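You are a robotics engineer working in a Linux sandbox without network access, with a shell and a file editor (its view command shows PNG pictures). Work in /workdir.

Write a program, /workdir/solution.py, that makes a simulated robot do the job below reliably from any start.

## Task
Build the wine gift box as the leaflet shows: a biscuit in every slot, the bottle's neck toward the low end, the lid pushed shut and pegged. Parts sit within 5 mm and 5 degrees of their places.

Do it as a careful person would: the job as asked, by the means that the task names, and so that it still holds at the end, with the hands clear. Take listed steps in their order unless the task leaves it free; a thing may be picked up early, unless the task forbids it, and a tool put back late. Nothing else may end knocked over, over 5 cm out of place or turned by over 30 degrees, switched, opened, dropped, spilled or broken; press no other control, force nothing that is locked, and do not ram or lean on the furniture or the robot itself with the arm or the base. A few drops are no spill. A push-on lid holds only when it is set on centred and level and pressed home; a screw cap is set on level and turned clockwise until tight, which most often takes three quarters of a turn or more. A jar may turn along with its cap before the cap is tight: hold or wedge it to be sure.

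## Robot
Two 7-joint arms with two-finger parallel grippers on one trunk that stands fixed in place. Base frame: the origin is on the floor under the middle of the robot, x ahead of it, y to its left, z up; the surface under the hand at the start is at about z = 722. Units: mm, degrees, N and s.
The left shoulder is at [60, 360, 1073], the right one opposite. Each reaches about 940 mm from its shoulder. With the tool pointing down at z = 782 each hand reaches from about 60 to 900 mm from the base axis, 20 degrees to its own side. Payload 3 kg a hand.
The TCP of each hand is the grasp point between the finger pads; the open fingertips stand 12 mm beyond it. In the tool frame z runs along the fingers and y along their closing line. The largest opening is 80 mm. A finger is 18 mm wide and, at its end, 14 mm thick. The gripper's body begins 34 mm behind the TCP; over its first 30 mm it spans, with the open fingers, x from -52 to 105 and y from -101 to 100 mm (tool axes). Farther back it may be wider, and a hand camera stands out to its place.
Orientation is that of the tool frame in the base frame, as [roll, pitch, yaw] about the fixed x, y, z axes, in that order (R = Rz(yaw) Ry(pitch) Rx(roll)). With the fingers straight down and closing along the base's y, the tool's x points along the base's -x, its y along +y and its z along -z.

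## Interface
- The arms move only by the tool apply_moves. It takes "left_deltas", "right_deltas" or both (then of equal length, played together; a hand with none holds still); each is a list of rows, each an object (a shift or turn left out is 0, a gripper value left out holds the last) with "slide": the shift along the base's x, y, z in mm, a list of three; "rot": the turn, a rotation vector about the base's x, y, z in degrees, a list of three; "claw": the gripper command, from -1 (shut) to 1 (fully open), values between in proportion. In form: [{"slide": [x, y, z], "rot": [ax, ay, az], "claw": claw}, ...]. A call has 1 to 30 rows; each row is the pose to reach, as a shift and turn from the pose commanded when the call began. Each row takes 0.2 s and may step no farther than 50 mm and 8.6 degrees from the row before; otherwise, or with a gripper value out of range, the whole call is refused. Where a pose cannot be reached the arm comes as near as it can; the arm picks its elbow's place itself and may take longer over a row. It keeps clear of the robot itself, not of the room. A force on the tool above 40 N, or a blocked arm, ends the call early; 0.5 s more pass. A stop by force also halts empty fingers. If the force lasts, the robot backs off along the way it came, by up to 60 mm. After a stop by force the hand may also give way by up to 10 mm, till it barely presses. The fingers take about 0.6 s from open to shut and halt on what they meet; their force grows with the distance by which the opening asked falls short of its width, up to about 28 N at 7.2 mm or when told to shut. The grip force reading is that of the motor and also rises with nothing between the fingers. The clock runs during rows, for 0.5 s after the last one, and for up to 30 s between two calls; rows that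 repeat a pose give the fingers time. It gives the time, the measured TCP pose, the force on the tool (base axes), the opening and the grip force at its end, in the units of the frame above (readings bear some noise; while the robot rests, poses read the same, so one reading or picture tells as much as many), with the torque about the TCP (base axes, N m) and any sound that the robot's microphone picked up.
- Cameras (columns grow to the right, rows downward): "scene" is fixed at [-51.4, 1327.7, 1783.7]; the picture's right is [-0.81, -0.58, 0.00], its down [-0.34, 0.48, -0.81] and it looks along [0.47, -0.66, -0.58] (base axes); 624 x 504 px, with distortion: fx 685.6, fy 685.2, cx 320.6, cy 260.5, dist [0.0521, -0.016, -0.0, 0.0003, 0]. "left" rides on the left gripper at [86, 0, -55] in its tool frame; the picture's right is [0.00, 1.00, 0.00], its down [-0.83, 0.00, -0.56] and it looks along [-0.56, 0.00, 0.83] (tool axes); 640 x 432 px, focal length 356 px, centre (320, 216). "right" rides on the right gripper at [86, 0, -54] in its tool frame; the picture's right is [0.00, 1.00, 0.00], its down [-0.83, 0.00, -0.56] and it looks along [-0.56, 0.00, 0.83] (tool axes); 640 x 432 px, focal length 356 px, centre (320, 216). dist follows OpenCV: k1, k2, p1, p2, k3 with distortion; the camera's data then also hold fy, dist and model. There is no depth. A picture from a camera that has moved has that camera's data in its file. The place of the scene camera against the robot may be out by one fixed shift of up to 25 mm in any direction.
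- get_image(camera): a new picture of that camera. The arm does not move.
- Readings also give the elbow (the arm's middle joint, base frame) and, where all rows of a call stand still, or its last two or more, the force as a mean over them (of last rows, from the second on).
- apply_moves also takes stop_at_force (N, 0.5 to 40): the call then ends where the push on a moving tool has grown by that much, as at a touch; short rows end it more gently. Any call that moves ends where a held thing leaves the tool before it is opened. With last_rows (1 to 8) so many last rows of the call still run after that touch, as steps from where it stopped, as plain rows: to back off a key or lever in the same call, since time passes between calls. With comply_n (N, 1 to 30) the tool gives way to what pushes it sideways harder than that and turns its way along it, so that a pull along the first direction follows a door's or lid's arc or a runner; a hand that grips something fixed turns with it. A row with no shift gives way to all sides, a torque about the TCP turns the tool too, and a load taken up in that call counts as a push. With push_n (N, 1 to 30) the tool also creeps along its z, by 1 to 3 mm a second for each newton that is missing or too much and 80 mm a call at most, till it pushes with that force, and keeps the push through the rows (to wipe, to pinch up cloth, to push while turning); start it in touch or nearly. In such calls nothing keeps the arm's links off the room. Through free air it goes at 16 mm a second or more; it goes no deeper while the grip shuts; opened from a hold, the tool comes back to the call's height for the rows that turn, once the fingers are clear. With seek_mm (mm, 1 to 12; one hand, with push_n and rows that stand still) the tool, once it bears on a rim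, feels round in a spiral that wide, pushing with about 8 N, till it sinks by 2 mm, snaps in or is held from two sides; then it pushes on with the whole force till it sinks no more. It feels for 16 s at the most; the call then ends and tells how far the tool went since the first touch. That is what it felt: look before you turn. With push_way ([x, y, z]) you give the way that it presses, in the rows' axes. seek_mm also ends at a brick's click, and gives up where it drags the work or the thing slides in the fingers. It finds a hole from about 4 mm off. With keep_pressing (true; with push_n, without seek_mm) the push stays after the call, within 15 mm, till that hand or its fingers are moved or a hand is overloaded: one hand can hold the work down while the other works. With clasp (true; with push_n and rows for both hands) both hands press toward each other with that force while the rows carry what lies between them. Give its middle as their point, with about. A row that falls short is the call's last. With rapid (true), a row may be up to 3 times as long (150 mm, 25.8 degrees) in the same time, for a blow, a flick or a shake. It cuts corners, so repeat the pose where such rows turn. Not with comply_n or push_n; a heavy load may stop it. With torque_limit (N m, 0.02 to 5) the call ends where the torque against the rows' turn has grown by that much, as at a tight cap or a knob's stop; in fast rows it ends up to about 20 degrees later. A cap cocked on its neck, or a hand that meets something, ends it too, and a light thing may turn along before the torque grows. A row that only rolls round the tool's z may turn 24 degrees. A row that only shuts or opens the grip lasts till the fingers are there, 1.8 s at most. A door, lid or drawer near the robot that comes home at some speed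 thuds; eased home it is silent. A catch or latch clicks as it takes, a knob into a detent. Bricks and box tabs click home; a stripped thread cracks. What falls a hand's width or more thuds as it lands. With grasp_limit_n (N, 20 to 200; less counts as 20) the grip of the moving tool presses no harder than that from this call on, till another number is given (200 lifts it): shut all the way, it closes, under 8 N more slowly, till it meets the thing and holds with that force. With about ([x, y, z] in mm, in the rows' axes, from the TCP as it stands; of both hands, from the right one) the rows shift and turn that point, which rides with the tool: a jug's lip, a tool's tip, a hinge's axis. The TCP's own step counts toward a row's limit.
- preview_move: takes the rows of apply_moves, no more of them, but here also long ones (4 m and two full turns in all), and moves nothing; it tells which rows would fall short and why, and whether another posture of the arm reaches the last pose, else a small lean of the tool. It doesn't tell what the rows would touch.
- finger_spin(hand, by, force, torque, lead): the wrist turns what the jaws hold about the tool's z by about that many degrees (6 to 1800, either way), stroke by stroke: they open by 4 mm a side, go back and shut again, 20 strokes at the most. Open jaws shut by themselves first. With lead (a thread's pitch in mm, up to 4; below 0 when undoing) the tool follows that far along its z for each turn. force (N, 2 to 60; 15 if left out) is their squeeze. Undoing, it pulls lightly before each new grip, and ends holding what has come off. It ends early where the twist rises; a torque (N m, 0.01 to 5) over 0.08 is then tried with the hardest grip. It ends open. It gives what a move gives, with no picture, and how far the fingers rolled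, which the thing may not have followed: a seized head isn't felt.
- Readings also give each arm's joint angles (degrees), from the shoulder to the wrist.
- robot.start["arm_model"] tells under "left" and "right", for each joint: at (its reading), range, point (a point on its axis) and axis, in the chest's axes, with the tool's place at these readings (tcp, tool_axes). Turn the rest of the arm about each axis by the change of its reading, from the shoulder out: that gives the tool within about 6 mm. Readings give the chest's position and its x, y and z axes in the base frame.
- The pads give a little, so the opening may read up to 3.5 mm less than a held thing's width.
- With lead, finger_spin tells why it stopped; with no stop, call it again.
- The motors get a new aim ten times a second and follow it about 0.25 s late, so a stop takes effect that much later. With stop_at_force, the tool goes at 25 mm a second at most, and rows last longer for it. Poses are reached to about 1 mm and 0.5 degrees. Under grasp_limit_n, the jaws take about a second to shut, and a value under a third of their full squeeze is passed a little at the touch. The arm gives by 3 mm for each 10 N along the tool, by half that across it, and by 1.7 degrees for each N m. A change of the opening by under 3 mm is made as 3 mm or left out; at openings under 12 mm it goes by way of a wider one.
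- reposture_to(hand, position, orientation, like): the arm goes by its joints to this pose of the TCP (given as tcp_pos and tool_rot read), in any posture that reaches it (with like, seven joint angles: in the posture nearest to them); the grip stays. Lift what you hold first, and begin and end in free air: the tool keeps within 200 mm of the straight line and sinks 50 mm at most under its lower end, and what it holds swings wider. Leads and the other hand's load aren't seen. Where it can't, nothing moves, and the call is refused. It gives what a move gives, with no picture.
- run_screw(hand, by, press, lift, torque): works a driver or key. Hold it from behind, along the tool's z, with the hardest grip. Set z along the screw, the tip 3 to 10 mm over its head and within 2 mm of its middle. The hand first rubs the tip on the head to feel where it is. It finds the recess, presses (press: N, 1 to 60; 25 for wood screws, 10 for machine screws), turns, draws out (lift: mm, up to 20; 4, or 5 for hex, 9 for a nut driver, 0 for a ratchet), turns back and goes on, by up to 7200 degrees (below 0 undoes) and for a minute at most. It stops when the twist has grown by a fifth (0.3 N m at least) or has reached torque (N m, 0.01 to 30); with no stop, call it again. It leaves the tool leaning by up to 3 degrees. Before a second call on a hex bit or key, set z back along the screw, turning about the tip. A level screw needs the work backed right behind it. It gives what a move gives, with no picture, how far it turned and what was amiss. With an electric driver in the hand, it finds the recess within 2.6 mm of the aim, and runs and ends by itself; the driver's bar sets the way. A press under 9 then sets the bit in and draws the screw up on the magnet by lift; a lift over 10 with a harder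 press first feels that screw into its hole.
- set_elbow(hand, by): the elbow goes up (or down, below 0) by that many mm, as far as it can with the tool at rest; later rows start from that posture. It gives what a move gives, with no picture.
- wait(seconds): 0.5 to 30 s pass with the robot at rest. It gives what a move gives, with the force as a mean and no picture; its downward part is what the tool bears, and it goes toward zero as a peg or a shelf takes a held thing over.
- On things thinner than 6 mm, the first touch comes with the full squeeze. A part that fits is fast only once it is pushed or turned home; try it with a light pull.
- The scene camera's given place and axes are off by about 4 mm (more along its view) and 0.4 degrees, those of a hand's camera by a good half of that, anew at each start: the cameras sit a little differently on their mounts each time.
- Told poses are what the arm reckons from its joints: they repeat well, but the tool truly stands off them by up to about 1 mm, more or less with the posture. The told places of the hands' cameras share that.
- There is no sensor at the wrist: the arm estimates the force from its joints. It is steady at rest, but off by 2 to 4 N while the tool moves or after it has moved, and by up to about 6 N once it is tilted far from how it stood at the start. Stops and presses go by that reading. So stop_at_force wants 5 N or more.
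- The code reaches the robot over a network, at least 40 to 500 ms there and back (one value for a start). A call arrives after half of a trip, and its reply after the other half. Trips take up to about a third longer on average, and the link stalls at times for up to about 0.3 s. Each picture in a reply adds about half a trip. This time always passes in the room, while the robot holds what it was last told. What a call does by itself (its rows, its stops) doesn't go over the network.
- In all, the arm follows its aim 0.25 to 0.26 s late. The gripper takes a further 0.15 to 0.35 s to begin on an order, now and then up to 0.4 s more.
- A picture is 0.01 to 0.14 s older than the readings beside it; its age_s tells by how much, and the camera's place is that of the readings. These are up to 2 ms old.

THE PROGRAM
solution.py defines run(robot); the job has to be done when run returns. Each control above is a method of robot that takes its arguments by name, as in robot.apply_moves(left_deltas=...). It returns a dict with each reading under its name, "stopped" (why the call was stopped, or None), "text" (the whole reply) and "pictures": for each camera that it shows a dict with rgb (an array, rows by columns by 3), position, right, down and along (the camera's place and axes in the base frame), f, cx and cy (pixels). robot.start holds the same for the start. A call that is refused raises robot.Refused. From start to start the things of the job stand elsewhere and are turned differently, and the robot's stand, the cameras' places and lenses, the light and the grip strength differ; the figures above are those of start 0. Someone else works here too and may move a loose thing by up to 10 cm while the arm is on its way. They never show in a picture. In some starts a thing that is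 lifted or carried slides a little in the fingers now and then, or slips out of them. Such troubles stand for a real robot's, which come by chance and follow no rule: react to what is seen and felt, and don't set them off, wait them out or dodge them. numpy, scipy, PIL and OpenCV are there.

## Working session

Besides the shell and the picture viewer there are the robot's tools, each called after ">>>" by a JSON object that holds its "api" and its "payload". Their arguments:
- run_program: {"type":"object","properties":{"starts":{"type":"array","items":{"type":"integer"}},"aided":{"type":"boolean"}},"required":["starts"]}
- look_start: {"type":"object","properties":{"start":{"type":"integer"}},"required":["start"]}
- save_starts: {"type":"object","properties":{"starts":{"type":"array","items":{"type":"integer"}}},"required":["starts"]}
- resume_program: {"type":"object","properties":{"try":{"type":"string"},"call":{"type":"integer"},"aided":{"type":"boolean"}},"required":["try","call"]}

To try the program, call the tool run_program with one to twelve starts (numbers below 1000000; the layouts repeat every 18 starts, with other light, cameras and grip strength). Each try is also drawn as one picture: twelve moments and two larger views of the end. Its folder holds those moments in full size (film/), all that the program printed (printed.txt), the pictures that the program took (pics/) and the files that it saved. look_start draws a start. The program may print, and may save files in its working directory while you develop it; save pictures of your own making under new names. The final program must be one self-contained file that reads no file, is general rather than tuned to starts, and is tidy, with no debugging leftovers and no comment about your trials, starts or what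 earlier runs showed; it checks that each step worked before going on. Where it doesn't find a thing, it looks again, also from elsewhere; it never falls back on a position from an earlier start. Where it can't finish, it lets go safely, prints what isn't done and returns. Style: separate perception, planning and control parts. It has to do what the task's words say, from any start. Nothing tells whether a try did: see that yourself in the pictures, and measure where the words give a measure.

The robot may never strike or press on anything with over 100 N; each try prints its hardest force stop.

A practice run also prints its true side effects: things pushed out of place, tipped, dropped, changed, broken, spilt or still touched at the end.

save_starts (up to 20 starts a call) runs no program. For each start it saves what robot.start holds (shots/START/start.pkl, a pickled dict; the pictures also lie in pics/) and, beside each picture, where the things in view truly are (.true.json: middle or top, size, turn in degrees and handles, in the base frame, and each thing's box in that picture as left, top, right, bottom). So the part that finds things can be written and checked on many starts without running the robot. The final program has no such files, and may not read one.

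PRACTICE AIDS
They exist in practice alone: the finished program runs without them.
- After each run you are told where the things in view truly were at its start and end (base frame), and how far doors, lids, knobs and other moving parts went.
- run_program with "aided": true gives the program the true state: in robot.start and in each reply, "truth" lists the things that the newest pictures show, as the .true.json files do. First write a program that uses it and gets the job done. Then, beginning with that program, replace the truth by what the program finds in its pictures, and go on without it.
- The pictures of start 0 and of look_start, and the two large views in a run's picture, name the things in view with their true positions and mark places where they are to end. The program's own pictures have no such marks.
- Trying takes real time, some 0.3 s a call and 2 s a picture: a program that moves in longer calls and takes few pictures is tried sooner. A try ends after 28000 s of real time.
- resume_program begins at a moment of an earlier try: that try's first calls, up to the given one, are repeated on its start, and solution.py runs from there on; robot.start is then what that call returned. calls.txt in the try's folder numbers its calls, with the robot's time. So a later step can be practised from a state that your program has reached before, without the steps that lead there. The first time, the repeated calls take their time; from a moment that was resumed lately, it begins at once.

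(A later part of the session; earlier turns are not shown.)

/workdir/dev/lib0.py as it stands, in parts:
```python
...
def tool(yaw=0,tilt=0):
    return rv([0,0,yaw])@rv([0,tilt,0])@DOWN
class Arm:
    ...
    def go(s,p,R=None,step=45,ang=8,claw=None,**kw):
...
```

```bash
cd /workdir/runs/003_start3; ls . pics film; cat calls.txt | head -20; cut -c1-2500 printed.txt | head -80
```

```text
.:
calls.txt
film
film.png
pics
printed.txt
shots.pkl
solution.py

film:
00_0s.png
01_6s.png
02_14s.png
03_21s.png
04_26s.png
05_32s.png
06_32s.png
07_38s.png
08_44s.png
09_53s.png
10_57s.png
11_57s.png

pics:
000_left.json
000_left.png
000_right.json
000_right.png
000_scene.json
000_scene.png
003_left.json
003_left.png
006_left.json
006_left.png
008_left.json
008_left.png
010_left.json
010_left.png
013_left.json
013_left.png
015_left.json
015_left.png
017_left.json
017_left.png
020_left.json
020_left.png
022_left.json
022_left.png
024_left.json
024_left.png
034_left.json
034_left.png
036_left.json
036_left.png
039_left.json
039_left.png
041_left.json
041_left.png
044_left.json
044_left.png
046_left.json
046_left.png
050_left.json
050_left.png
054_right.json
054_right.png
056_right.json
056_right.png
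057_scene.json
057_scene.png
1 1.9 s apply_moves
2 4.2 s apply_moves
3 4.5 s get_image
4 6.1 s apply_moves
5 6.3 s get_image
6 7.8 s apply_moves
7 8.1 s get_image
8 10.7 s apply_moves
9 11.0 s get_image
10 14.3 s apply_moves
11 14.5 s get_image
12 17.1 s apply_moves
13 17.4 s get_image
14 19.0 s apply_moves
15 19.3 s get_image
16 20.7 s apply_moves
17 21.0 s get_image
18 22.5 s apply_moves
19 22.7 s get_image
20 24.0 s apply_moves
dict_keys(['stopped', 'text', 'time', 'left_tcp_pos', 'left_tool_rot', 'left_wrist_force', 'left_torque', 'left_finger_gap', 'left_finger_force', 'left_joint angles', 'left_elbow', 'right_tcp_pos', 'right_tool_rot', 'right_wrist_force', 'right_torque', 'right_finger_gap', 'right_finger_force', 'right_joint angles', 'right_elbow', 'chest position', 'chest axes', 'truth', 'pictures', 'arm_model'])
[{'name': 'beech biscuit', 'centre': [675.0, 305.0, 749.0], 'size': [56.0, 4.0, 23.0], 'yaw': 0.0, 'tilt': 2, 'foot_top_z': [737.0, 762.0]}, {'name': 'beech biscuit', 'centre': [675.0, 271.0, 749.0], 'size': [56.0, 4.0, 23.0], 'yaw': 0.0, 'tilt': 2, 'foot_top_z': [737.0, 762.0]}, {'name': 'beech biscuit', 'centre': [675.0, 237.0, 749.0], 'size': [56.0, 4.0, 23.0], 'yaw': 0.0, 'tilt': 2, 'foot_top_z': [737.0, 762.0]}, {'name': 'beech biscuit', 'centre': [675.0, 203.0, 749.0], 'size': [56.0, 4.0, 23.0], 'yaw': 0.0, 'tilt': 2, 'foot_top_z': [737.0, 762.0]}, {'name': 'beech biscuit', 'centre': [675.0, 169.0, 749.0], 'size': [56.0, 4.0, 23.0], 'yaw': 0.0, 'tilt': 2, 'foot_top_z': [737.0, 762.0]}, {'name': 'beech biscuit', 'centre': [675.0, 135.0, 749.0], 'size': [56.0, 4.0, 23.0], 'yaw': 0.0, 'tilt': 2, 'foot_top_z': [737.0, 762.0]}, {'name': 'trimmed box side', 'centre': [725.0, 384.0, 779.0], 'size': [286.0, 18.0, 90.0], 'yaw': 0.0, 'tilt': 0, 'foot_top_z':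 [734.0, 824.0]}, {'name': 'trimmed box side', 'centre': [725.0, 439.0, 779.0], 'size': [286.0, 18.0, 90.0], 'yaw': 0.0, 'tilt': 0, 'foot_top_z': [734.0, 824.0]}, {'name': 'tall box end', 'centre': [650.0, 498.0, 779.0], 'size': [91.0, 15.0, 90.0], 'yaw': 0.0, 'tilt': 0, 'foot_top_z': [734.0, 824.0]}, {'name': 'low box end', 'centre': [800.0, 498.0, 771.0], 'size': [91.0, 15.0, 74.0], 'yaw': 0.0, 'tilt': 0, 'foot_top_z': [734.0, 808.0]}, {'name': 'walnut body yoke', 'centre': [650.0, 555.0, 754.0], 'size': [99.0, 9.0, 40.0], 'yaw': 0.0, 'tilt': 0, 'foot_top_z': [734.0, 774.0]}, {'name': 'walnut neck yoke', 'centre': [800.0, 555.0, 761.0], 'size': [99.0, 9.0, 55.0], 'yaw': 0.0, 'tilt': 0, 'foot_top_z': [734.0, 789.0]}, {'name': 'small wine bottle', 'centre': [725.0, -25.0, 769.0], 'size': [240.0, 57.0, 57.0], 'yaw': 0.0, 'tilt': 0, 'foot_top_z': [740.0, 798.0]}, {'name': 'thin pine lid', 'centre': [725.0, -145.0, 759.0], 'size': [270.0, 99.0, 22.0], 'yaw': 0.0, 'tilt': 0, 'foot_top_z': [748.0, 770.0]}, {'name': 'red lid peg', 'centre': [566.0, 148.0, 750.0], 'size': [16.0, 16.0, 33.0], 'yaw': -95.0, 'tilt': 0, 'foot_top_z': [734.0, 767.0]}, {'name': 'gift box parts board', 'centre': [725.0, 190.0, 743.0], 'size': [800.0, 320.0, 42.0], 'yaw': -90.0, 'tilt': 0, 'foot_top_z': [722.0, 764.0]}]
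right go [ 480 -250 1000] err [-0.6 -0.1  0.2] [ 0.2 -0.2 -0.1] F [1.5, 0.8, -1.4] q [17.8, -14.3, -3.2, 145.8, -0.8, 48.2, 15.3] None
dict_keys(['stopped', 'text', 'time', 'left_tcp_pos', 'left_tool_rot', 'left_wrist_force', 'left_torque', 'left_finger_gap', 'left_finger_force', 'left_joint angles', 'left_elbow', 'right_tcp_pos', 'right_tool_rot', 'right_wrist_force', 'right_torque', 'right_finger_gap', 'right_finger_force', 'right_joint angles', 'right_elbow', "right joints allow a turn about the tool's z of", 'chest position', 'chest axes', 'truth', 'pictures'])
time: 1.9
left_tcp_pos: [453.4, 469.8, 1023.5]
left_tool_rot: [-180.0, -0.1, 180.0]
left_wrist_force: [-0.1, 0.0, 0.2]
left_torque: [-0.07, -0.01, 0.1]
left_finger_gap: 80.0
left_finger_force: 0.0
left_joint angles: [-17.2, -20.8, 1.6, 148.0, 0.7, 52.8, -16.2]
left_elbow: [27.1, 347.0, 1397.9]
right_tcp_pos: [479.4, -250.1, 1000.2]
right_tool_rot: [179.8, 0.2, 179.9]
right_wrist_force: [1.5, 0.8, -1.4]
right_torque: [-0.1, -0.07, -0.1]
right_finger_gap: 80.0
right_finger_force: 0.1
right_joint angles: [17.8, -14.3, -3.2, 145.8, -0.8, 48.2, 15.3]
right_elbow: [63.1, -364.1, 1399.9]
right joints allow a turn about the tool's z of: [110.0, -270.0]
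chest position: [0.1, 0.2, 1072.9]
chest axes: [[1.0, -0.0001, -0.0001], [0.0001, 1.0, -0.0002], [0.0001, 0.0002, 1.0]]
left go [ 640  200 1000] err [-0.1  0.   0.5] [-0.   0.2  0.2] F [-0.1, 0.2, 0.2] q [-2.4, 9.9, 18.8, 120.2, -8.9, 41.3, 22.3] None
dict_keys(['stopped', 'text', 'taken', 'truth', 'pictures']) taken
[{'name': 'beech biscuit', 'centre': [675.0, 305.0, 749.0], 'size': [56.0, 4.0, 23.0], 'yaw': 0.0, 'tilt': 2, 'foot_top_z': [737.0, 762.0]}, {'name': 'beech biscuit', 'centre': [675.0, 271.0, 749.0], 'size': [56.0, 4.0, 23.0], 'yaw': 0.0, 'tilt': 2, 'foot_top_z': [737.0, 762.0]}, {'name': 'beech biscuit', 'centre': [675.0, 237.0, 749.0], 'size': [56.0, 4.0, 23.0], 'yaw': 0.0, 'tilt': 2, 'foot_top_z': [737.0, 762.0]}, {'name': 'beech biscuit', 'centre': [675.0, 203.0, 749.0], 'size': [56.0, 4.0, 23.0], 'yaw': 0.0, 'tilt': 2, 'foot_top_z': [737.0, 762.0]}, {'name': 'beech biscuit', 'centre': [675.0, 169.0, 749.0], 'size': [56.0, 4.0, 23.0], 'yaw': 0.0, 'tilt': 2, 'foot_top_z': [737.0, 762.0]}, {'name': 'beech biscuit', 'centre': [675.0, 135.0, 749.0], 'size': [56.0, 4.0, 23.0], 'yaw': 0.0, 'tilt': 2, 'foot_top_z': [737.0, 762.0]}, {'name': 'trimmed box side', 'centre': [725.0, 384.0, 779.0], 'size': [286.0, 18.0, 90.0], 'yaw': 0.0, 'tilt': 0, 'foot_top_z': [734.0, 824.0]}, {'name': 'trimmed box side', 'centre': [725.0, 439.0, 779.0], 'size': [286.0, 18.0, 90.0], 'yaw': 0.0, 'tilt': 0, 'foot_top_z': [734.0, 824.0]}, {'name': 'tall box end', 'centre': [650.0, 498.0, 779.0], 'size': [91.0, 15.0, 90.0], 'yaw': 0.0, 'tilt': 0, 'foot_top_z': [734.0, 824.0]}, {'name': 'low box end', 'centre': [800.0, 498.0, 771.0], 'size': [91.0, 15.0, 74.0], 'yaw': 0.0, 'tilt': 0, 'foot_top_z': [734.0, 808.0]}, {'name': 'walnut body yoke', 'centre': [650.0, 555.0, 754.0], 'size': [99.0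, 9.0, 40.0], 'yaw': 0.0, 'tilt': 0, 'foot_top_z': [734.0, 774.0]}, {'name': 'walnut neck yoke', 'centre': [800.0, 555.0, 761.0], 'size': [99.0, 9.0, 55.0], 'yaw': 0.0, 'tilt': 0, 'foot_top_z': [734.0, 789.0]}, {'name': 'small wine bottle', 'centre': [725.0, -25.0, 769.0], 'size': [240.0, 57.0, 57.0], 'yaw': 0.0, 'tilt': 0, 'foot_top_z': [740.0, 798.0]}, {'name': 'thin pine lid', 'centre': [725.0, -145.0, 759.0], 'size': [270.0, 99.0, 22.0], 'yaw': 0.0, 'tilt': 0, 'foot_top_z': [748.0, 770.0]}, {'name': 'red lid peg', 'centre': [566.0, 148.0, 750.0], 'size': [16.0, 16.0, 33.0], 'yaw': -95.0, 'tilt': 0, 'foot_top_z': [734.0, 767.0]}, {'name': 'gift box parts board', 'centre': [725.0, 190.0, 743.0], 'size': [800.0, 320.0, 42.0], 'yaw': -90.0, 'tilt': 0, 'foot_top_z': [722.0, 764.0]}]
left go [ 760  200 1000] err [-0.4  0.1  0. ] [0.2 0.  0.2] F [-0.5, -0.2, -1.5] q [1.6, 24.2, 12.5, 104.7, -22.0, 28.7, 29.3] None
left go [ 760  100 1000] err [0.6 0.1 0.4] [ 0.4 -0.1  0.4] F [-1.6, 1.3, -1.8] q [11.7, 29.4, 11.0, 95.6, -25.9, 34.3, 39.2] None
left go [ 760  300 1000] err [ 0.  -0.9  0.3] [-0.1 -0.1  0.2] F [-0.7, -0.2, -1.3] q [-9.9, 21.9, 15.6, 109.2, -16.8, 25.4, 17.1] None
left go [ 720  200 1000] err [3.6 7.8 0.1] [-0.1 -4.7  0.3] F [-1.5, 0.2, 0.3] q [4.9, 60.8, 17.6, 32.9, -7.4, 115.9, 16.3] None
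left go [740 200 900] err [ 3.7  7.5 -0.7] [-0.2 -4.6  0. ] F [-0.2, 1.5, 0.2] q [-0.9, 41.7, 17.1, 83.5, -11.2, 61.8, 18.3] None
left go [740 100 820] err [ 3.9  6.9 -0.1] [ 0.1 -4.2  0.1] F [0.7, -1.9, -1.1] q [7.9, 49.5, 15.8, 84.4, -19.1, 44.7, 31.4] None
left go [660 100 810] err [ 3.4  7.5 -0.1] [ 0.1 -4.8  0.1] F [0.0, 0.7, -0.1] q [8.3, 39.1, 15.1, 105.6, -20.7, 33.4, 36.9] None
left go [660 200 810] err [ 3.2  7.  -0.3] [-0.  -4.8 -0. ] F [0.1, 0.3, -1.8] q [-0.8, 34.9, 14.7, 113.6, -19.3, 29.1, 27.7] None
left go [740 230 820] err [3.2 7.8 0.2] [ 0.1 -4.5  0.1] F [0.0, -0.3, -0.1] q [-2.7, 43.5, 14.5, 95.6, -17.1, 38.7, 20.8] None
left go [740 230 900] err [ 2.9  7.6 -0.1] [ 0.2 -4.7  0.1] F [0.5, 0.5, -0.8] q [-5.3, 35.6, 18.0, 96.4, -15.9, 45.7, 20.0] None
[850, 110, 760] 90 left hand would fall short: row 1 (row 1: the arm is stretched; short by 40.0 mm and 16.0 degrees; no clear posture reaches the last pose from here)
[850, 290, 760] 90 every row is in reach
[850, 110, 760] -90 left hand would fall short: row 1 (row 1: the arm is stretched; short by 30.0 mm and 12.0 degrees; no clear posture reaches the last pose from here)
[795, 55, 760] 0 every row is in reach
[850, 200, 820] 90 left hand would fall short: row 1 (row 1: the arm is stretched; short by 5.0 mm and 2.0 degrees; no clear posture reaches the last pose from here; it does with the tool turned by [0.0, -30.0, -2.0] degrees about the base axes)
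[800, 555, 790] 0 every row is in reach
left go [700 450 900] err [3.7 6.9 0. ] [ 0.  -4.7  0. ] F [0.1, 0.1, 0.4] q [-23.5, 28.4, 15.8, 108.0, -10.2, 40.2, -2.3] None
left go [620 530 880] err [ 3.7  6.9 -0.7] [ 0.  -4.8  0. ] F [-0.1, 0.5, -0.7] q [-32.5, 22.0, 14.7, 122.1, -7.4, 32.2, -12.9] None
left go [760 530 880] err [3.1 8.1 0.4] [ 0.1 -4.5  0.1] F [-1.1, 0.6, -0.1] q [-25.8, 42.3, 14.1, 87.2, -11.3, 47.5, -8.1] None
left go [700 560 900] err [ 4.1  7.7 -0.8] [-4.4 -0.2 -0.1] F [1.3, 1.1, -0.6] q [-56.6, 48.3, 43.5, 87.5, -9.3, 63.4, -107.0] None
left go [760 560 900] err [ 3.5  8.6 -0.5] [-4.5 -0.   0.1] F [0.5, 1.4, -1.9] q [-46.4, 58.4, 40.3, 66.6, -11.0, 71.9, -105.3] None
left go [650 560 900] err [ 3.9  7.3 -0.1] [-4.4 -0.1  0.1] F [0.2, 0.3, -0.1] q [-63.3, 40.8, 45.2, 100.7, -6.2, 58.5, -109.7] None
left go [700 400 950] err [ 2.9  8.5 -0.4] [-0.2 -4.8 -0. ] F [0.6, 0.7, -1.4] q [-25.7, 23.7, 23.0, 108.4, -11.9, 45.5, 3.2] None
left go [700 250 900] err [ 3.3  9.7 -0.2] [ 4.4 -0.   0. ] F [0.8, 0.7, 0.3] q [20.2, 33.0, -6.9, 98.0, -23.7, 57.9, 118.5] None
left go [ 600  450 1000] err [3.4 7.6 0.1] [ 0.1 -4.6 -0.1] F [-2.2, -1.1, -2.1] q [-10.0, 3.4, -0.3, 126.7, 1.1, 45.4, -11.2] None
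right go [700 -80 900] err [ 0.4  0.1 -0.8] [ 0.   0.2 -0.1] F [0.9, -0.6, -1.4] q [22.8, 37.2, 1.0, 90.3, -0.8, 52.7, 24.2] None
right go [ 760 -145  850] err [-0.3  0.3  0.5] [ 0.2 -0.  -0. ] F [0.5, 0.5, -0.3] q [16.9, 47.6, 0.2, 79.8, 0.0, 52.5, 17.1] None
```

View /workdir/runs/003_start3/film.png

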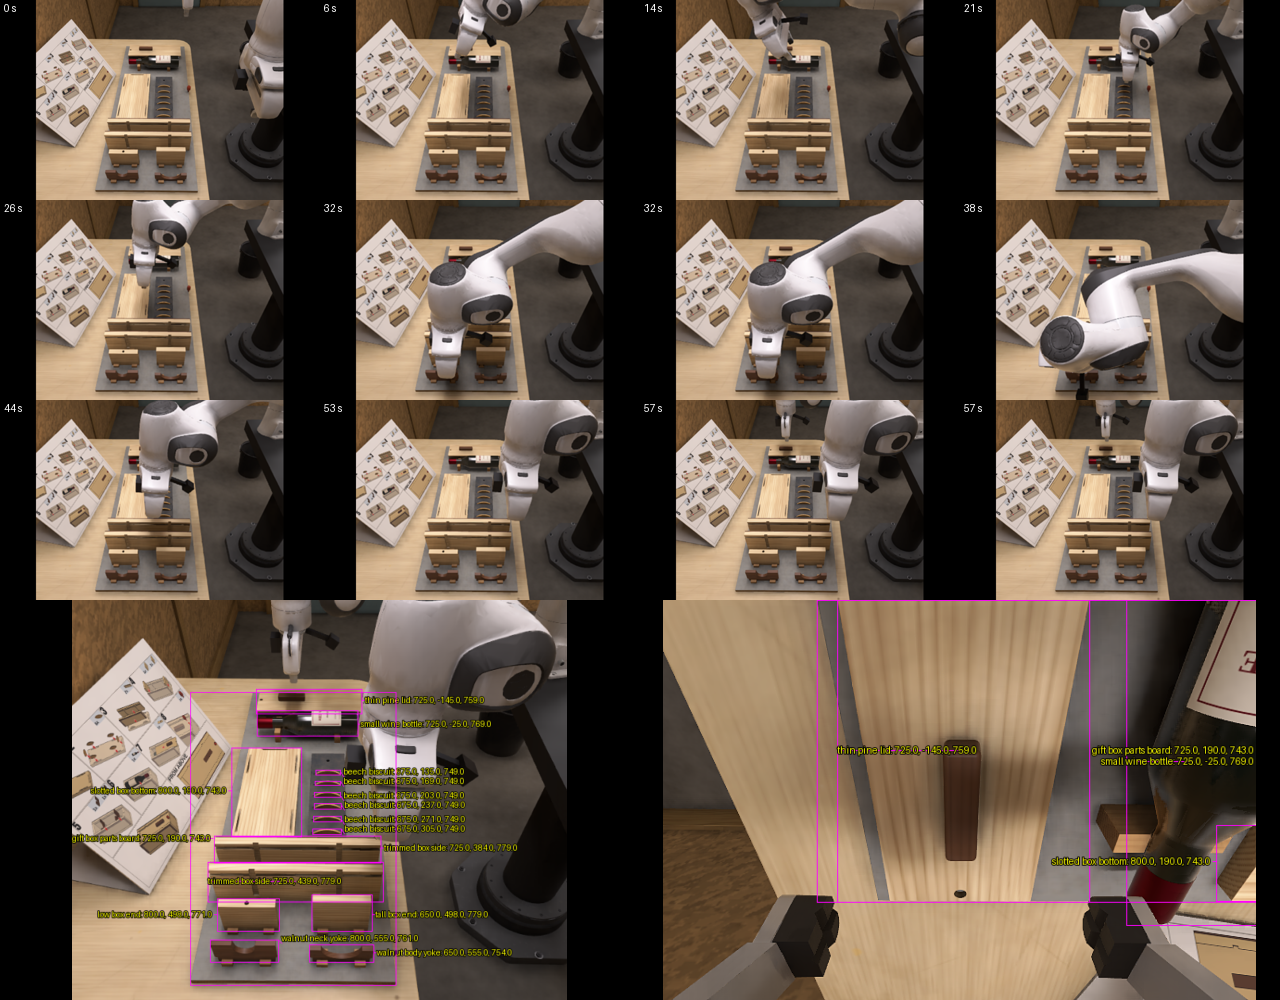

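```bash
cd /workdir/runs/003_start3; python3 -c "
from PIL import Image
import glob,pickle
fs=sorted(glob.glob('pics/0*_left.png'))[1:]+sorted(glob.glob('pics/0*_right.png'))[1:]
for h in range(0,len(fs),6):
  W=Image.new('RGB',(640*3,432*2))
  for i,f in enumerate(fs[h:h+6]): W.paste(Image.open(f),(640*(i%3),432*(i//3)))
  W.save(f'/tmp/m{h//6}.png'); print(fs[h:h+6])
S=pickle.load(open('shots.pkl','rb'))
seen=set()
for s in S:
  for t in s['truth']:
    if t['name'] not in seen: seen.add(t['name']); print(t)
"
```

```text
['pics/003_left.png', 'pics/006_left.png', 'pics/008_left.png', 'pics/010_left.png', 'pics/013_left.png', 'pics/015_left.png']
['pics/017_left.png', 'pics/020_left.png', 'pics/022_left.png', 'pics/024_left.png', 'pics/034_left.png', 'pics/036_left.png']
['pics/039_left.png', 'pics/041_left.png', 'pics/044_left.png', 'pics/046_left.png', 'pics/050_left.png', 'pics/054_right.png']
['pics/056_right.png']
{'name': 'beech biscuit', 'centre': [675.0, 305.0, 749.0], 'size': [56.0, 4.0, 23.0], 'yaw': 0.0, 'tilt': 2, 'foot_top_z': [737.0, 762.0]}
{'name': 'trimmed box side', 'centre': [725.0, 384.0, 779.0], 'size': [286.0, 18.0, 90.0], 'yaw': 0.0, 'tilt': 0, 'foot_top_z': [734.0, 824.0]}
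{'name': 'tall box end', 'centre': [650.0, 498.0, 779.0], 'size': [91.0, 15.0, 90.0], 'yaw': 0.0, 'tilt': 0, 'foot_top_z': [734.0, 824.0]}
{'name': 'low box end', 'centre': [800.0, 498.0, 771.0], 'size': [91.0, 15.0, 74.0], 'yaw': 0.0, 'tilt': 0, 'foot_top_z': [734.0, 808.0]}
{'name': 'walnut body yoke', 'centre': [650.0, 555.0, 754.0], 'size': [99.0, 9.0, 40.0], 'yaw': 0.0, 'tilt': 0, 'foot_top_z': [734.0, 774.0]}
{'name': 'walnut neck yoke', 'centre': [800.0, 555.0, 761.0], 'size': [99.0, 9.0, 55.0], 'yaw': 0.0, 'tilt': 0, 'foot_top_z': [734.0, 789.0]}
{'name': 'small wine bottle', 'centre': [725.0, -25.0, 769.0], 'size': [240.0, 57.0, 57.0], 'yaw': 0.0, 'tilt': 0, 'foot_top_z': [740.0, 798.0]}
{'name': 'thin pine lid', 'centre': [725.0, -145.0, 759.0], 'size': [270.0, 99.0, 22.0], 'yaw': 0.0, 'tilt': 0, 'foot_top_z': [748.0, 770.0]}
{'name': 'red lid peg', 'centre': [566.0, 148.0, 750.0], 'size': [16.0, 16.0, 33.0], 'yaw': -95.0, 'tilt': 0, 'foot_top_z': [734.0, 767.0]}
{'name': 'gift box parts board', 'centre': [725.0, 190.0, 743.0], 'size': [800.0, 320.0, 42.0], 'yaw': -90.0, 'tilt': 0, 'foot_top_z': [722.0, 764.0]}
{'name': 'slotted box bottom', 'centre': [800.0, 190.0, 743.0], 'size': [286.0, 122.0, 18.0], 'yaw': -90.0, 'tilt': 0, 'foot_top_z': [734.0, 752.0]}
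```

View /tmp/m0.png

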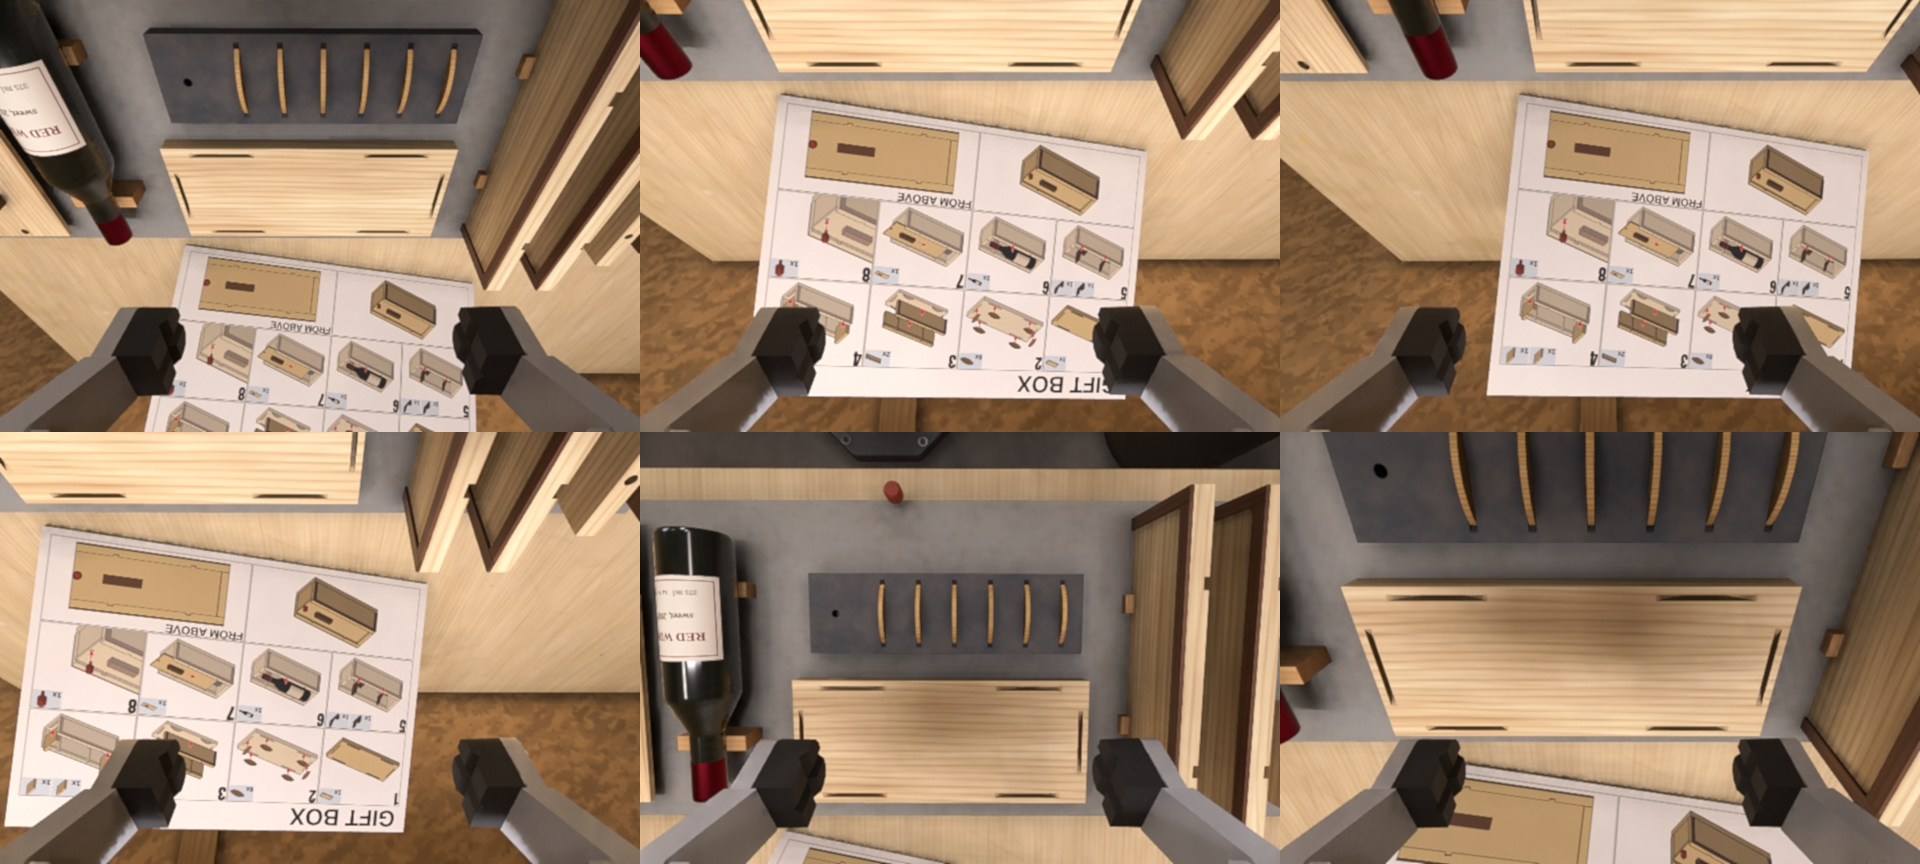

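View /tmp/m1.png

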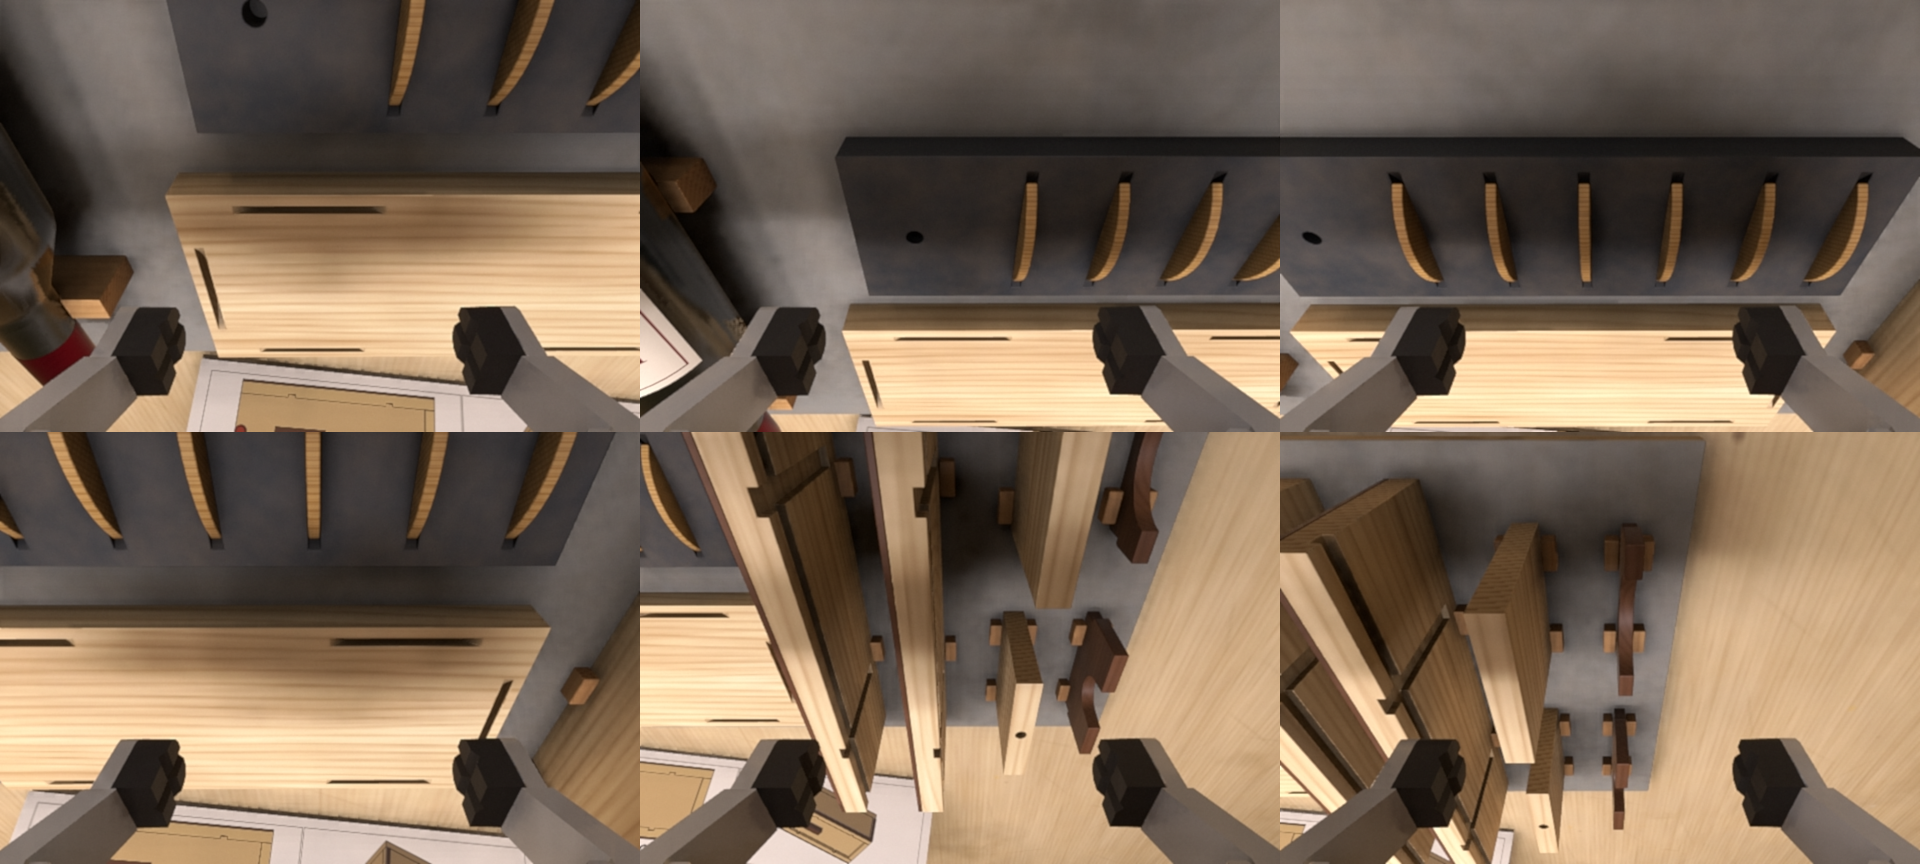

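View /tmp/m2.png

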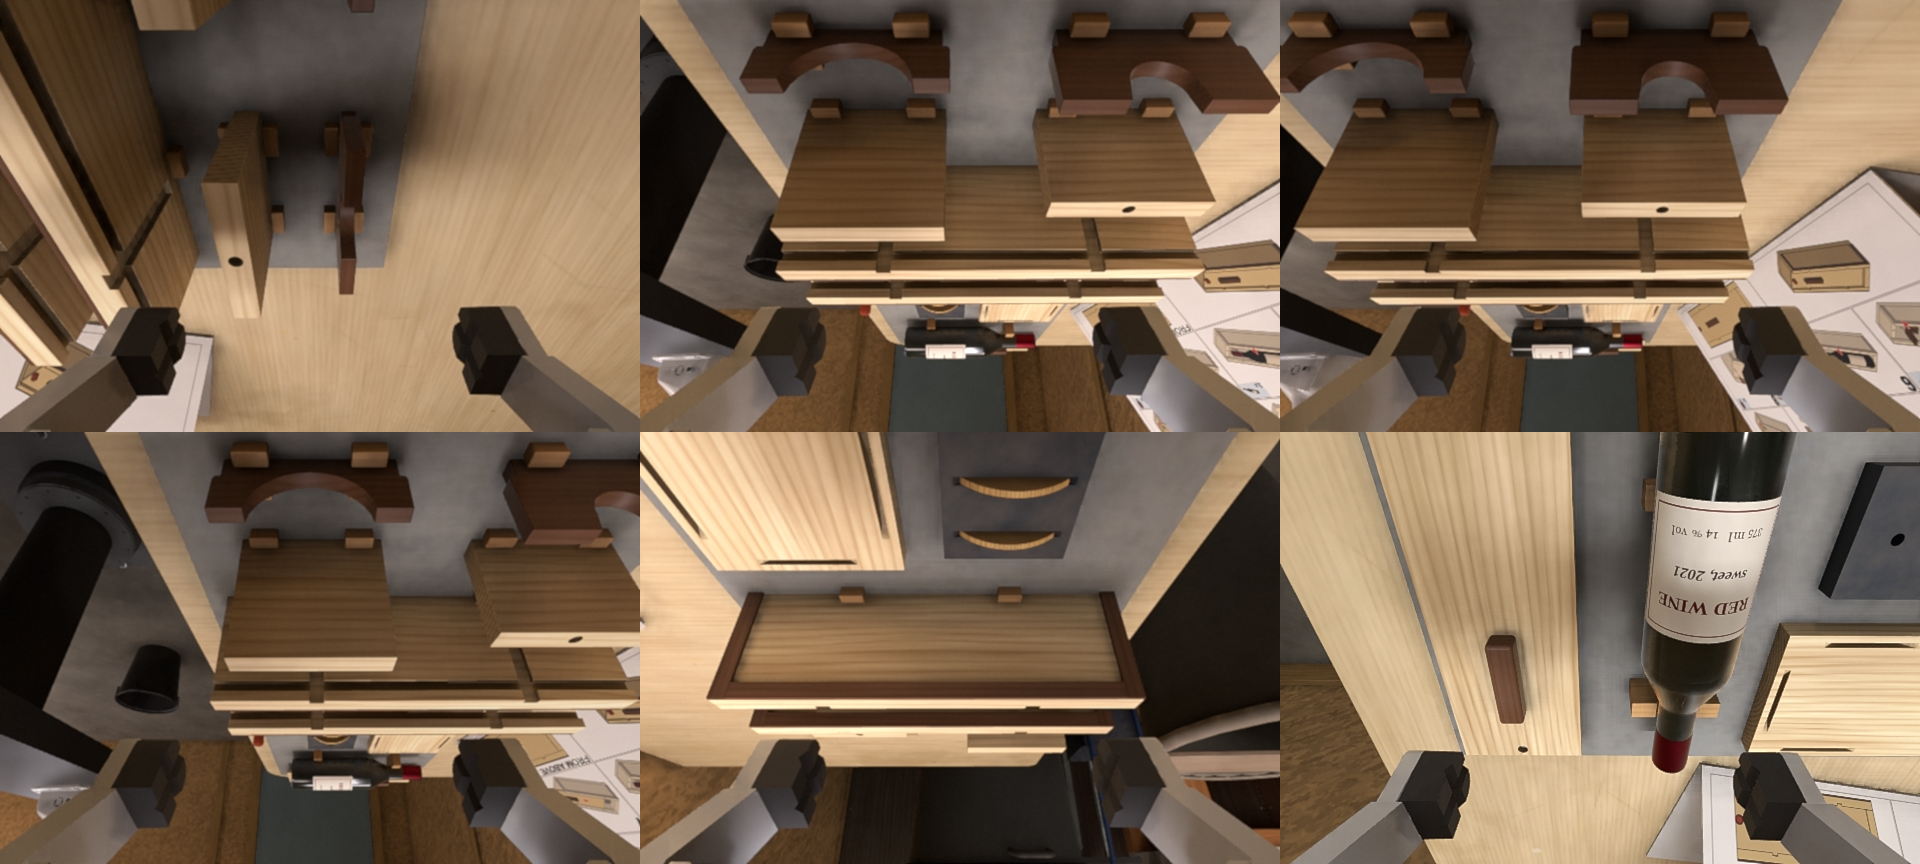

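```bash
cd /workdir/runs/003_start3; python3 -c "
from PIL import Image
Image.open('pics/008_left.png').crop((200,85,600,400)).rotate(180).resize((1600,1260),Image.LANCZOS).save('/tmp/a.png')"
cd /workdir; cat dev/lib0.py > solution.py; cat >> solution.py <<'EOF'
import time
def run(robot):
    t0=time.time()
    L=Arm(robot,'left'); Rr=Arm(robot,'right')
    shots=[]
    def shot(c):
        r=robot.get_image(camera=c); shots.append(r); return r
    def truth(r,*names):
        for t in r['truth']:
            if any(n in t['name'] for n in names): print('   ',t['name'],t['centre'],t['yaw'],t['tilt'],t['foot_top_z'])
    Rr.go([480,-250,1000],tool())
    L.go([675,271,900],tool(),claw=-0.55)
    L.go([675,271,790],tool()); shot('left'); print(L.last['left_finger_gap'])
    for k in range(6): L.go(L.p+[0,0.3,0])
    for k in range(6): L.go(L.p+[0,-0.3,0])
    for k in range(4): L.go(L.p+[0.3,0,0])
    for k in range(4): L.go(L.p+[-0.3,0,0])
    print(robot.wait(seconds=2)['text'])
    L.go([675,271,763],step=10); shot('left')
    r=robot.apply_moves(left_deltas=[{'claw':-1}]); print(r['text']); shot('left')
    L.go([675,271,800],step=10); truth(shot('left'),'biscuit')
    L.go([746.5,275,800],tool(90)); shot('left')
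    L.go([746.5,275,780]); shot('left')
    L.go([746.5,275,764],step=2,stop_at_force=6); print(L.last['text']); truth(shot('left'),'biscuit','bottom')
    r=robot.apply_moves(left_deltas=[{'claw':-0.6}]); print(r['text']); shot('left')
    L.go([746.5,275,810],step=10); truth(shot('left'),'biscuit','bottom')
    L.go([800,350,810],tool(0),claw=-1)
    L.go([800,350,752],step=10); shot('left')
    L.go([800,340,752],step=1,stop_at_force=10);  truth(shot('left'),'bottom','board')
    L.go(L.p+[0,3,0]); L.go(L.p+[0,0,100])
    pickle.dump(shots,open('shots.pkl','wb')); print(time.time()-t0)
EOF
```

```text
(no output)
```

>>> {"api": "run_program", "payload": {"starts": [3], "aided": true}}

```text
start 3: the program ran to its end; ended at 1155 s after 238 calls; force stops 190, the hardest at 43 N; side effects: gb peg on the floor; picture: runs/004_start3/film.png
truly, at the start (base frame, mm): beech biscuit middle [675.0, 305.0, 749.0], turned 0.0 degrees; beech biscuit middle [675.0, 271.0, 749.0], turned 0.0 degrees; beech biscuit middle [675.0, 237.0, 749.0], turned 0.0 degrees; beech biscuit middle [675.0, 203.0, 749.0], turned 0.0 degrees; beech biscuit middle [675.0, 169.0, 749.0], turned 0.0 degrees; beech biscuit middle [675.0, 135.0, 749.0], turned 0.0 degrees; trimmed box side middle [725.0, 384.0, 779.0], turned 0.0 degrees; trimmed box side middle [725.0, 439.0, 779.0], turned 0.0 degrees; tall box end middle [650.0, 498.0, 779.0], turned 0.0 degrees; low box end middle [800.0, 498.0, 771.0], turned 0.0 degrees; walnut body yoke middle [650.0, 555.0, 754.0], turned 0.0 degrees; walnut neck yoke middle [800.0, 555.0, 761.0], turned 0.0 degrees; small wine bottle middle [725.0, -25.0, 769.0], turned 0.0 degrees; thin pine lid middle [725.0, -145.0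, 759.0], turned 0.0 degrees; red lid peg middle [566.0, 148.0, 750.0], turned -95.0 degrees; gift box parts board middle [725.0, 190.0, 743.0], turned -90.0 degrees
truly, at the end (base frame, mm): beech biscuit middle [658.0, 310.0, 749.0], turned 1.0 degrees; beech biscuit middle [731.0, 283.0, 751.0], turned 91.0 degrees; beech biscuit middle [660.0, 242.0, 749.0], turned 1.0 degrees; beech biscuit middle [660.0, 208.0, 749.0], turned 1.0 degrees; beech biscuit middle [661.0, 174.0, 749.0], turned 1.0 degrees; beech biscuit middle [662.0, 140.0, 749.0], turned 1.0 degrees; trimmed box side middle [645.0, 388.0, 779.0], turned 2.0 degrees; trimmed box side middle [706.0, 445.0, 779.0], turned 1.0 degrees; tall box end middle [630.0, 502.0, 779.0], turned 1.0 degrees; low box end middle [780.0, 506.0, 771.0], turned 1.0 degrees; walnut body yoke middle [629.0, 559.0, 754.0], turned 1.0 degrees; walnut neck yoke middle [779.0, 563.0, 761.0], turned 1.0 degrees; small wine bottle middle [717.0, -19.0, 769.0], turned 1.0 degrees; thin pine lid middle [719.0, -139.0, 759.0], turned 1.0 degrees; slotted box bottom middle [787.0, 199.0, 743.0], turned -89.0 degrees; gift box parts board middle [712.0, 196.0, 743.0], turned -89.0 degrees
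t go [802.8 339.2 760.3] err [ 9.6 -3.6 25.9] [ 3.5 -0.3 -0.4] F [-0.1, -1.5, 6.0] q [4.9, 58.7, -3.1, 69.9, -3.1, 51.3, 4.5] stopped in row 26 (left hand): the force on the tool passed its limit at 40 N (the readings are from after the stop); the commanded pose is now the measured one
left go [803.  338.9 760.3] err [10.  -2.  25.5] [ 3.7 -0.1 -0.8] F [1.3, -1.7, 6.4] q [4.9, 59.0, -3.1, 69.4, -3.2, 51.7, 4.3] stopped in row 27 (left hand): the force on the tool passed its limit at 41 N (the readings are from after the stop); the commanded pose is now the measured one
left go [803.2 339.2 760.2] err [ 9.5 -2.8 25.5] [ 2.9 -0.  -1.5] F [1.2, -2.1, 5.4] q [4.4, 58.8, -2.6, 69.6, -2.9, 51.7, 3.1] stopped in row 25 (left hand): the force on the tool passed its limit at 40 N (the readings are from after the stop); the commanded pose is now the measured one
left go [803.1 339.1 760.2] err [10.  -2.9 24.9] [ 3.2  0.  -1.5] F [1.5, -2.0, 6.6] q [4.5, 59.0, -2.6, 69.3, -3.0, 51.9, 3.1] stopped in row 26 (left hand): the force on the tool passed its limit at 40 N (the readings are from after the stop); the commanded pose is now the measured one
left go [802.9 339.2 759.4] err [ 9.8 -2.6 25.4] [ 3.4  0.5 -1.6] F [1.4, -0.5, 5.4] q [4.5, 59.4, -2.6, 68.6, -3.1, 52.7, 2.9] stopped in row 25 (left hand): the force on the tool passed its limit at 40 N (the readings are from after the stop); the commanded pose is now the measured one
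left go [802.8 339.2 759.3] err [10.6 -3.1 24.1] [ 3.2  0.4 -1.7] F [3.3, -0.1, 5.2] q [4.3, 59.5, -2.5, 68.5, -2.9, 52.6, 2.7] stopped in row 25 (left hand): the force on the tool passed its limit at 40 N (the readings are from after the stop); the commanded pose is now the measured one
left go [802.7 339.2 758.3] err [ 3.7 -1.   6.7] [-0.1  0.4 -0.9] F [17.4, -0.2, 9.9] q [2.2, 60.0, -0.5, 70.6, -0.8, 49.9, 1.2] None
left go [800 340 752] err [ 5.4 -1.1 12.7] [-0.3  0.9 -1.5] F [2.5, -0.3, 5.8] q [1.6, 60.0, 0.1, 70.5, -0.3, 50.3, 0.3] stopped in row 7 (left hand): the force on the tool changed by as much as was asked; the commanded pose now lies on the row's line, as far along as the tool got
    slotted box bottom [787.0, 198.0, 743.0] -89.0 0 [734.0, 752.0]
left go [805.4 341.9 764.7] err [ 0.4 -1.7  0. ] [-0.2 -0.3  0.2] F [-0.6, -2.6, 6.3] q [1.4, 59.9, 0.2, 70.7, -0.1, 49.9, 0.2] None
left go [805.4 341.9 864.7] err [ 0.7 -0.6 -0.3] [ 0.2 -0.5  0.4] F [-1.0, 1.7, 0.1] q [1.5, 49.6, -0.1, 74.0, -0.2, 56.8, 0.5] None
2472.700464248657
```

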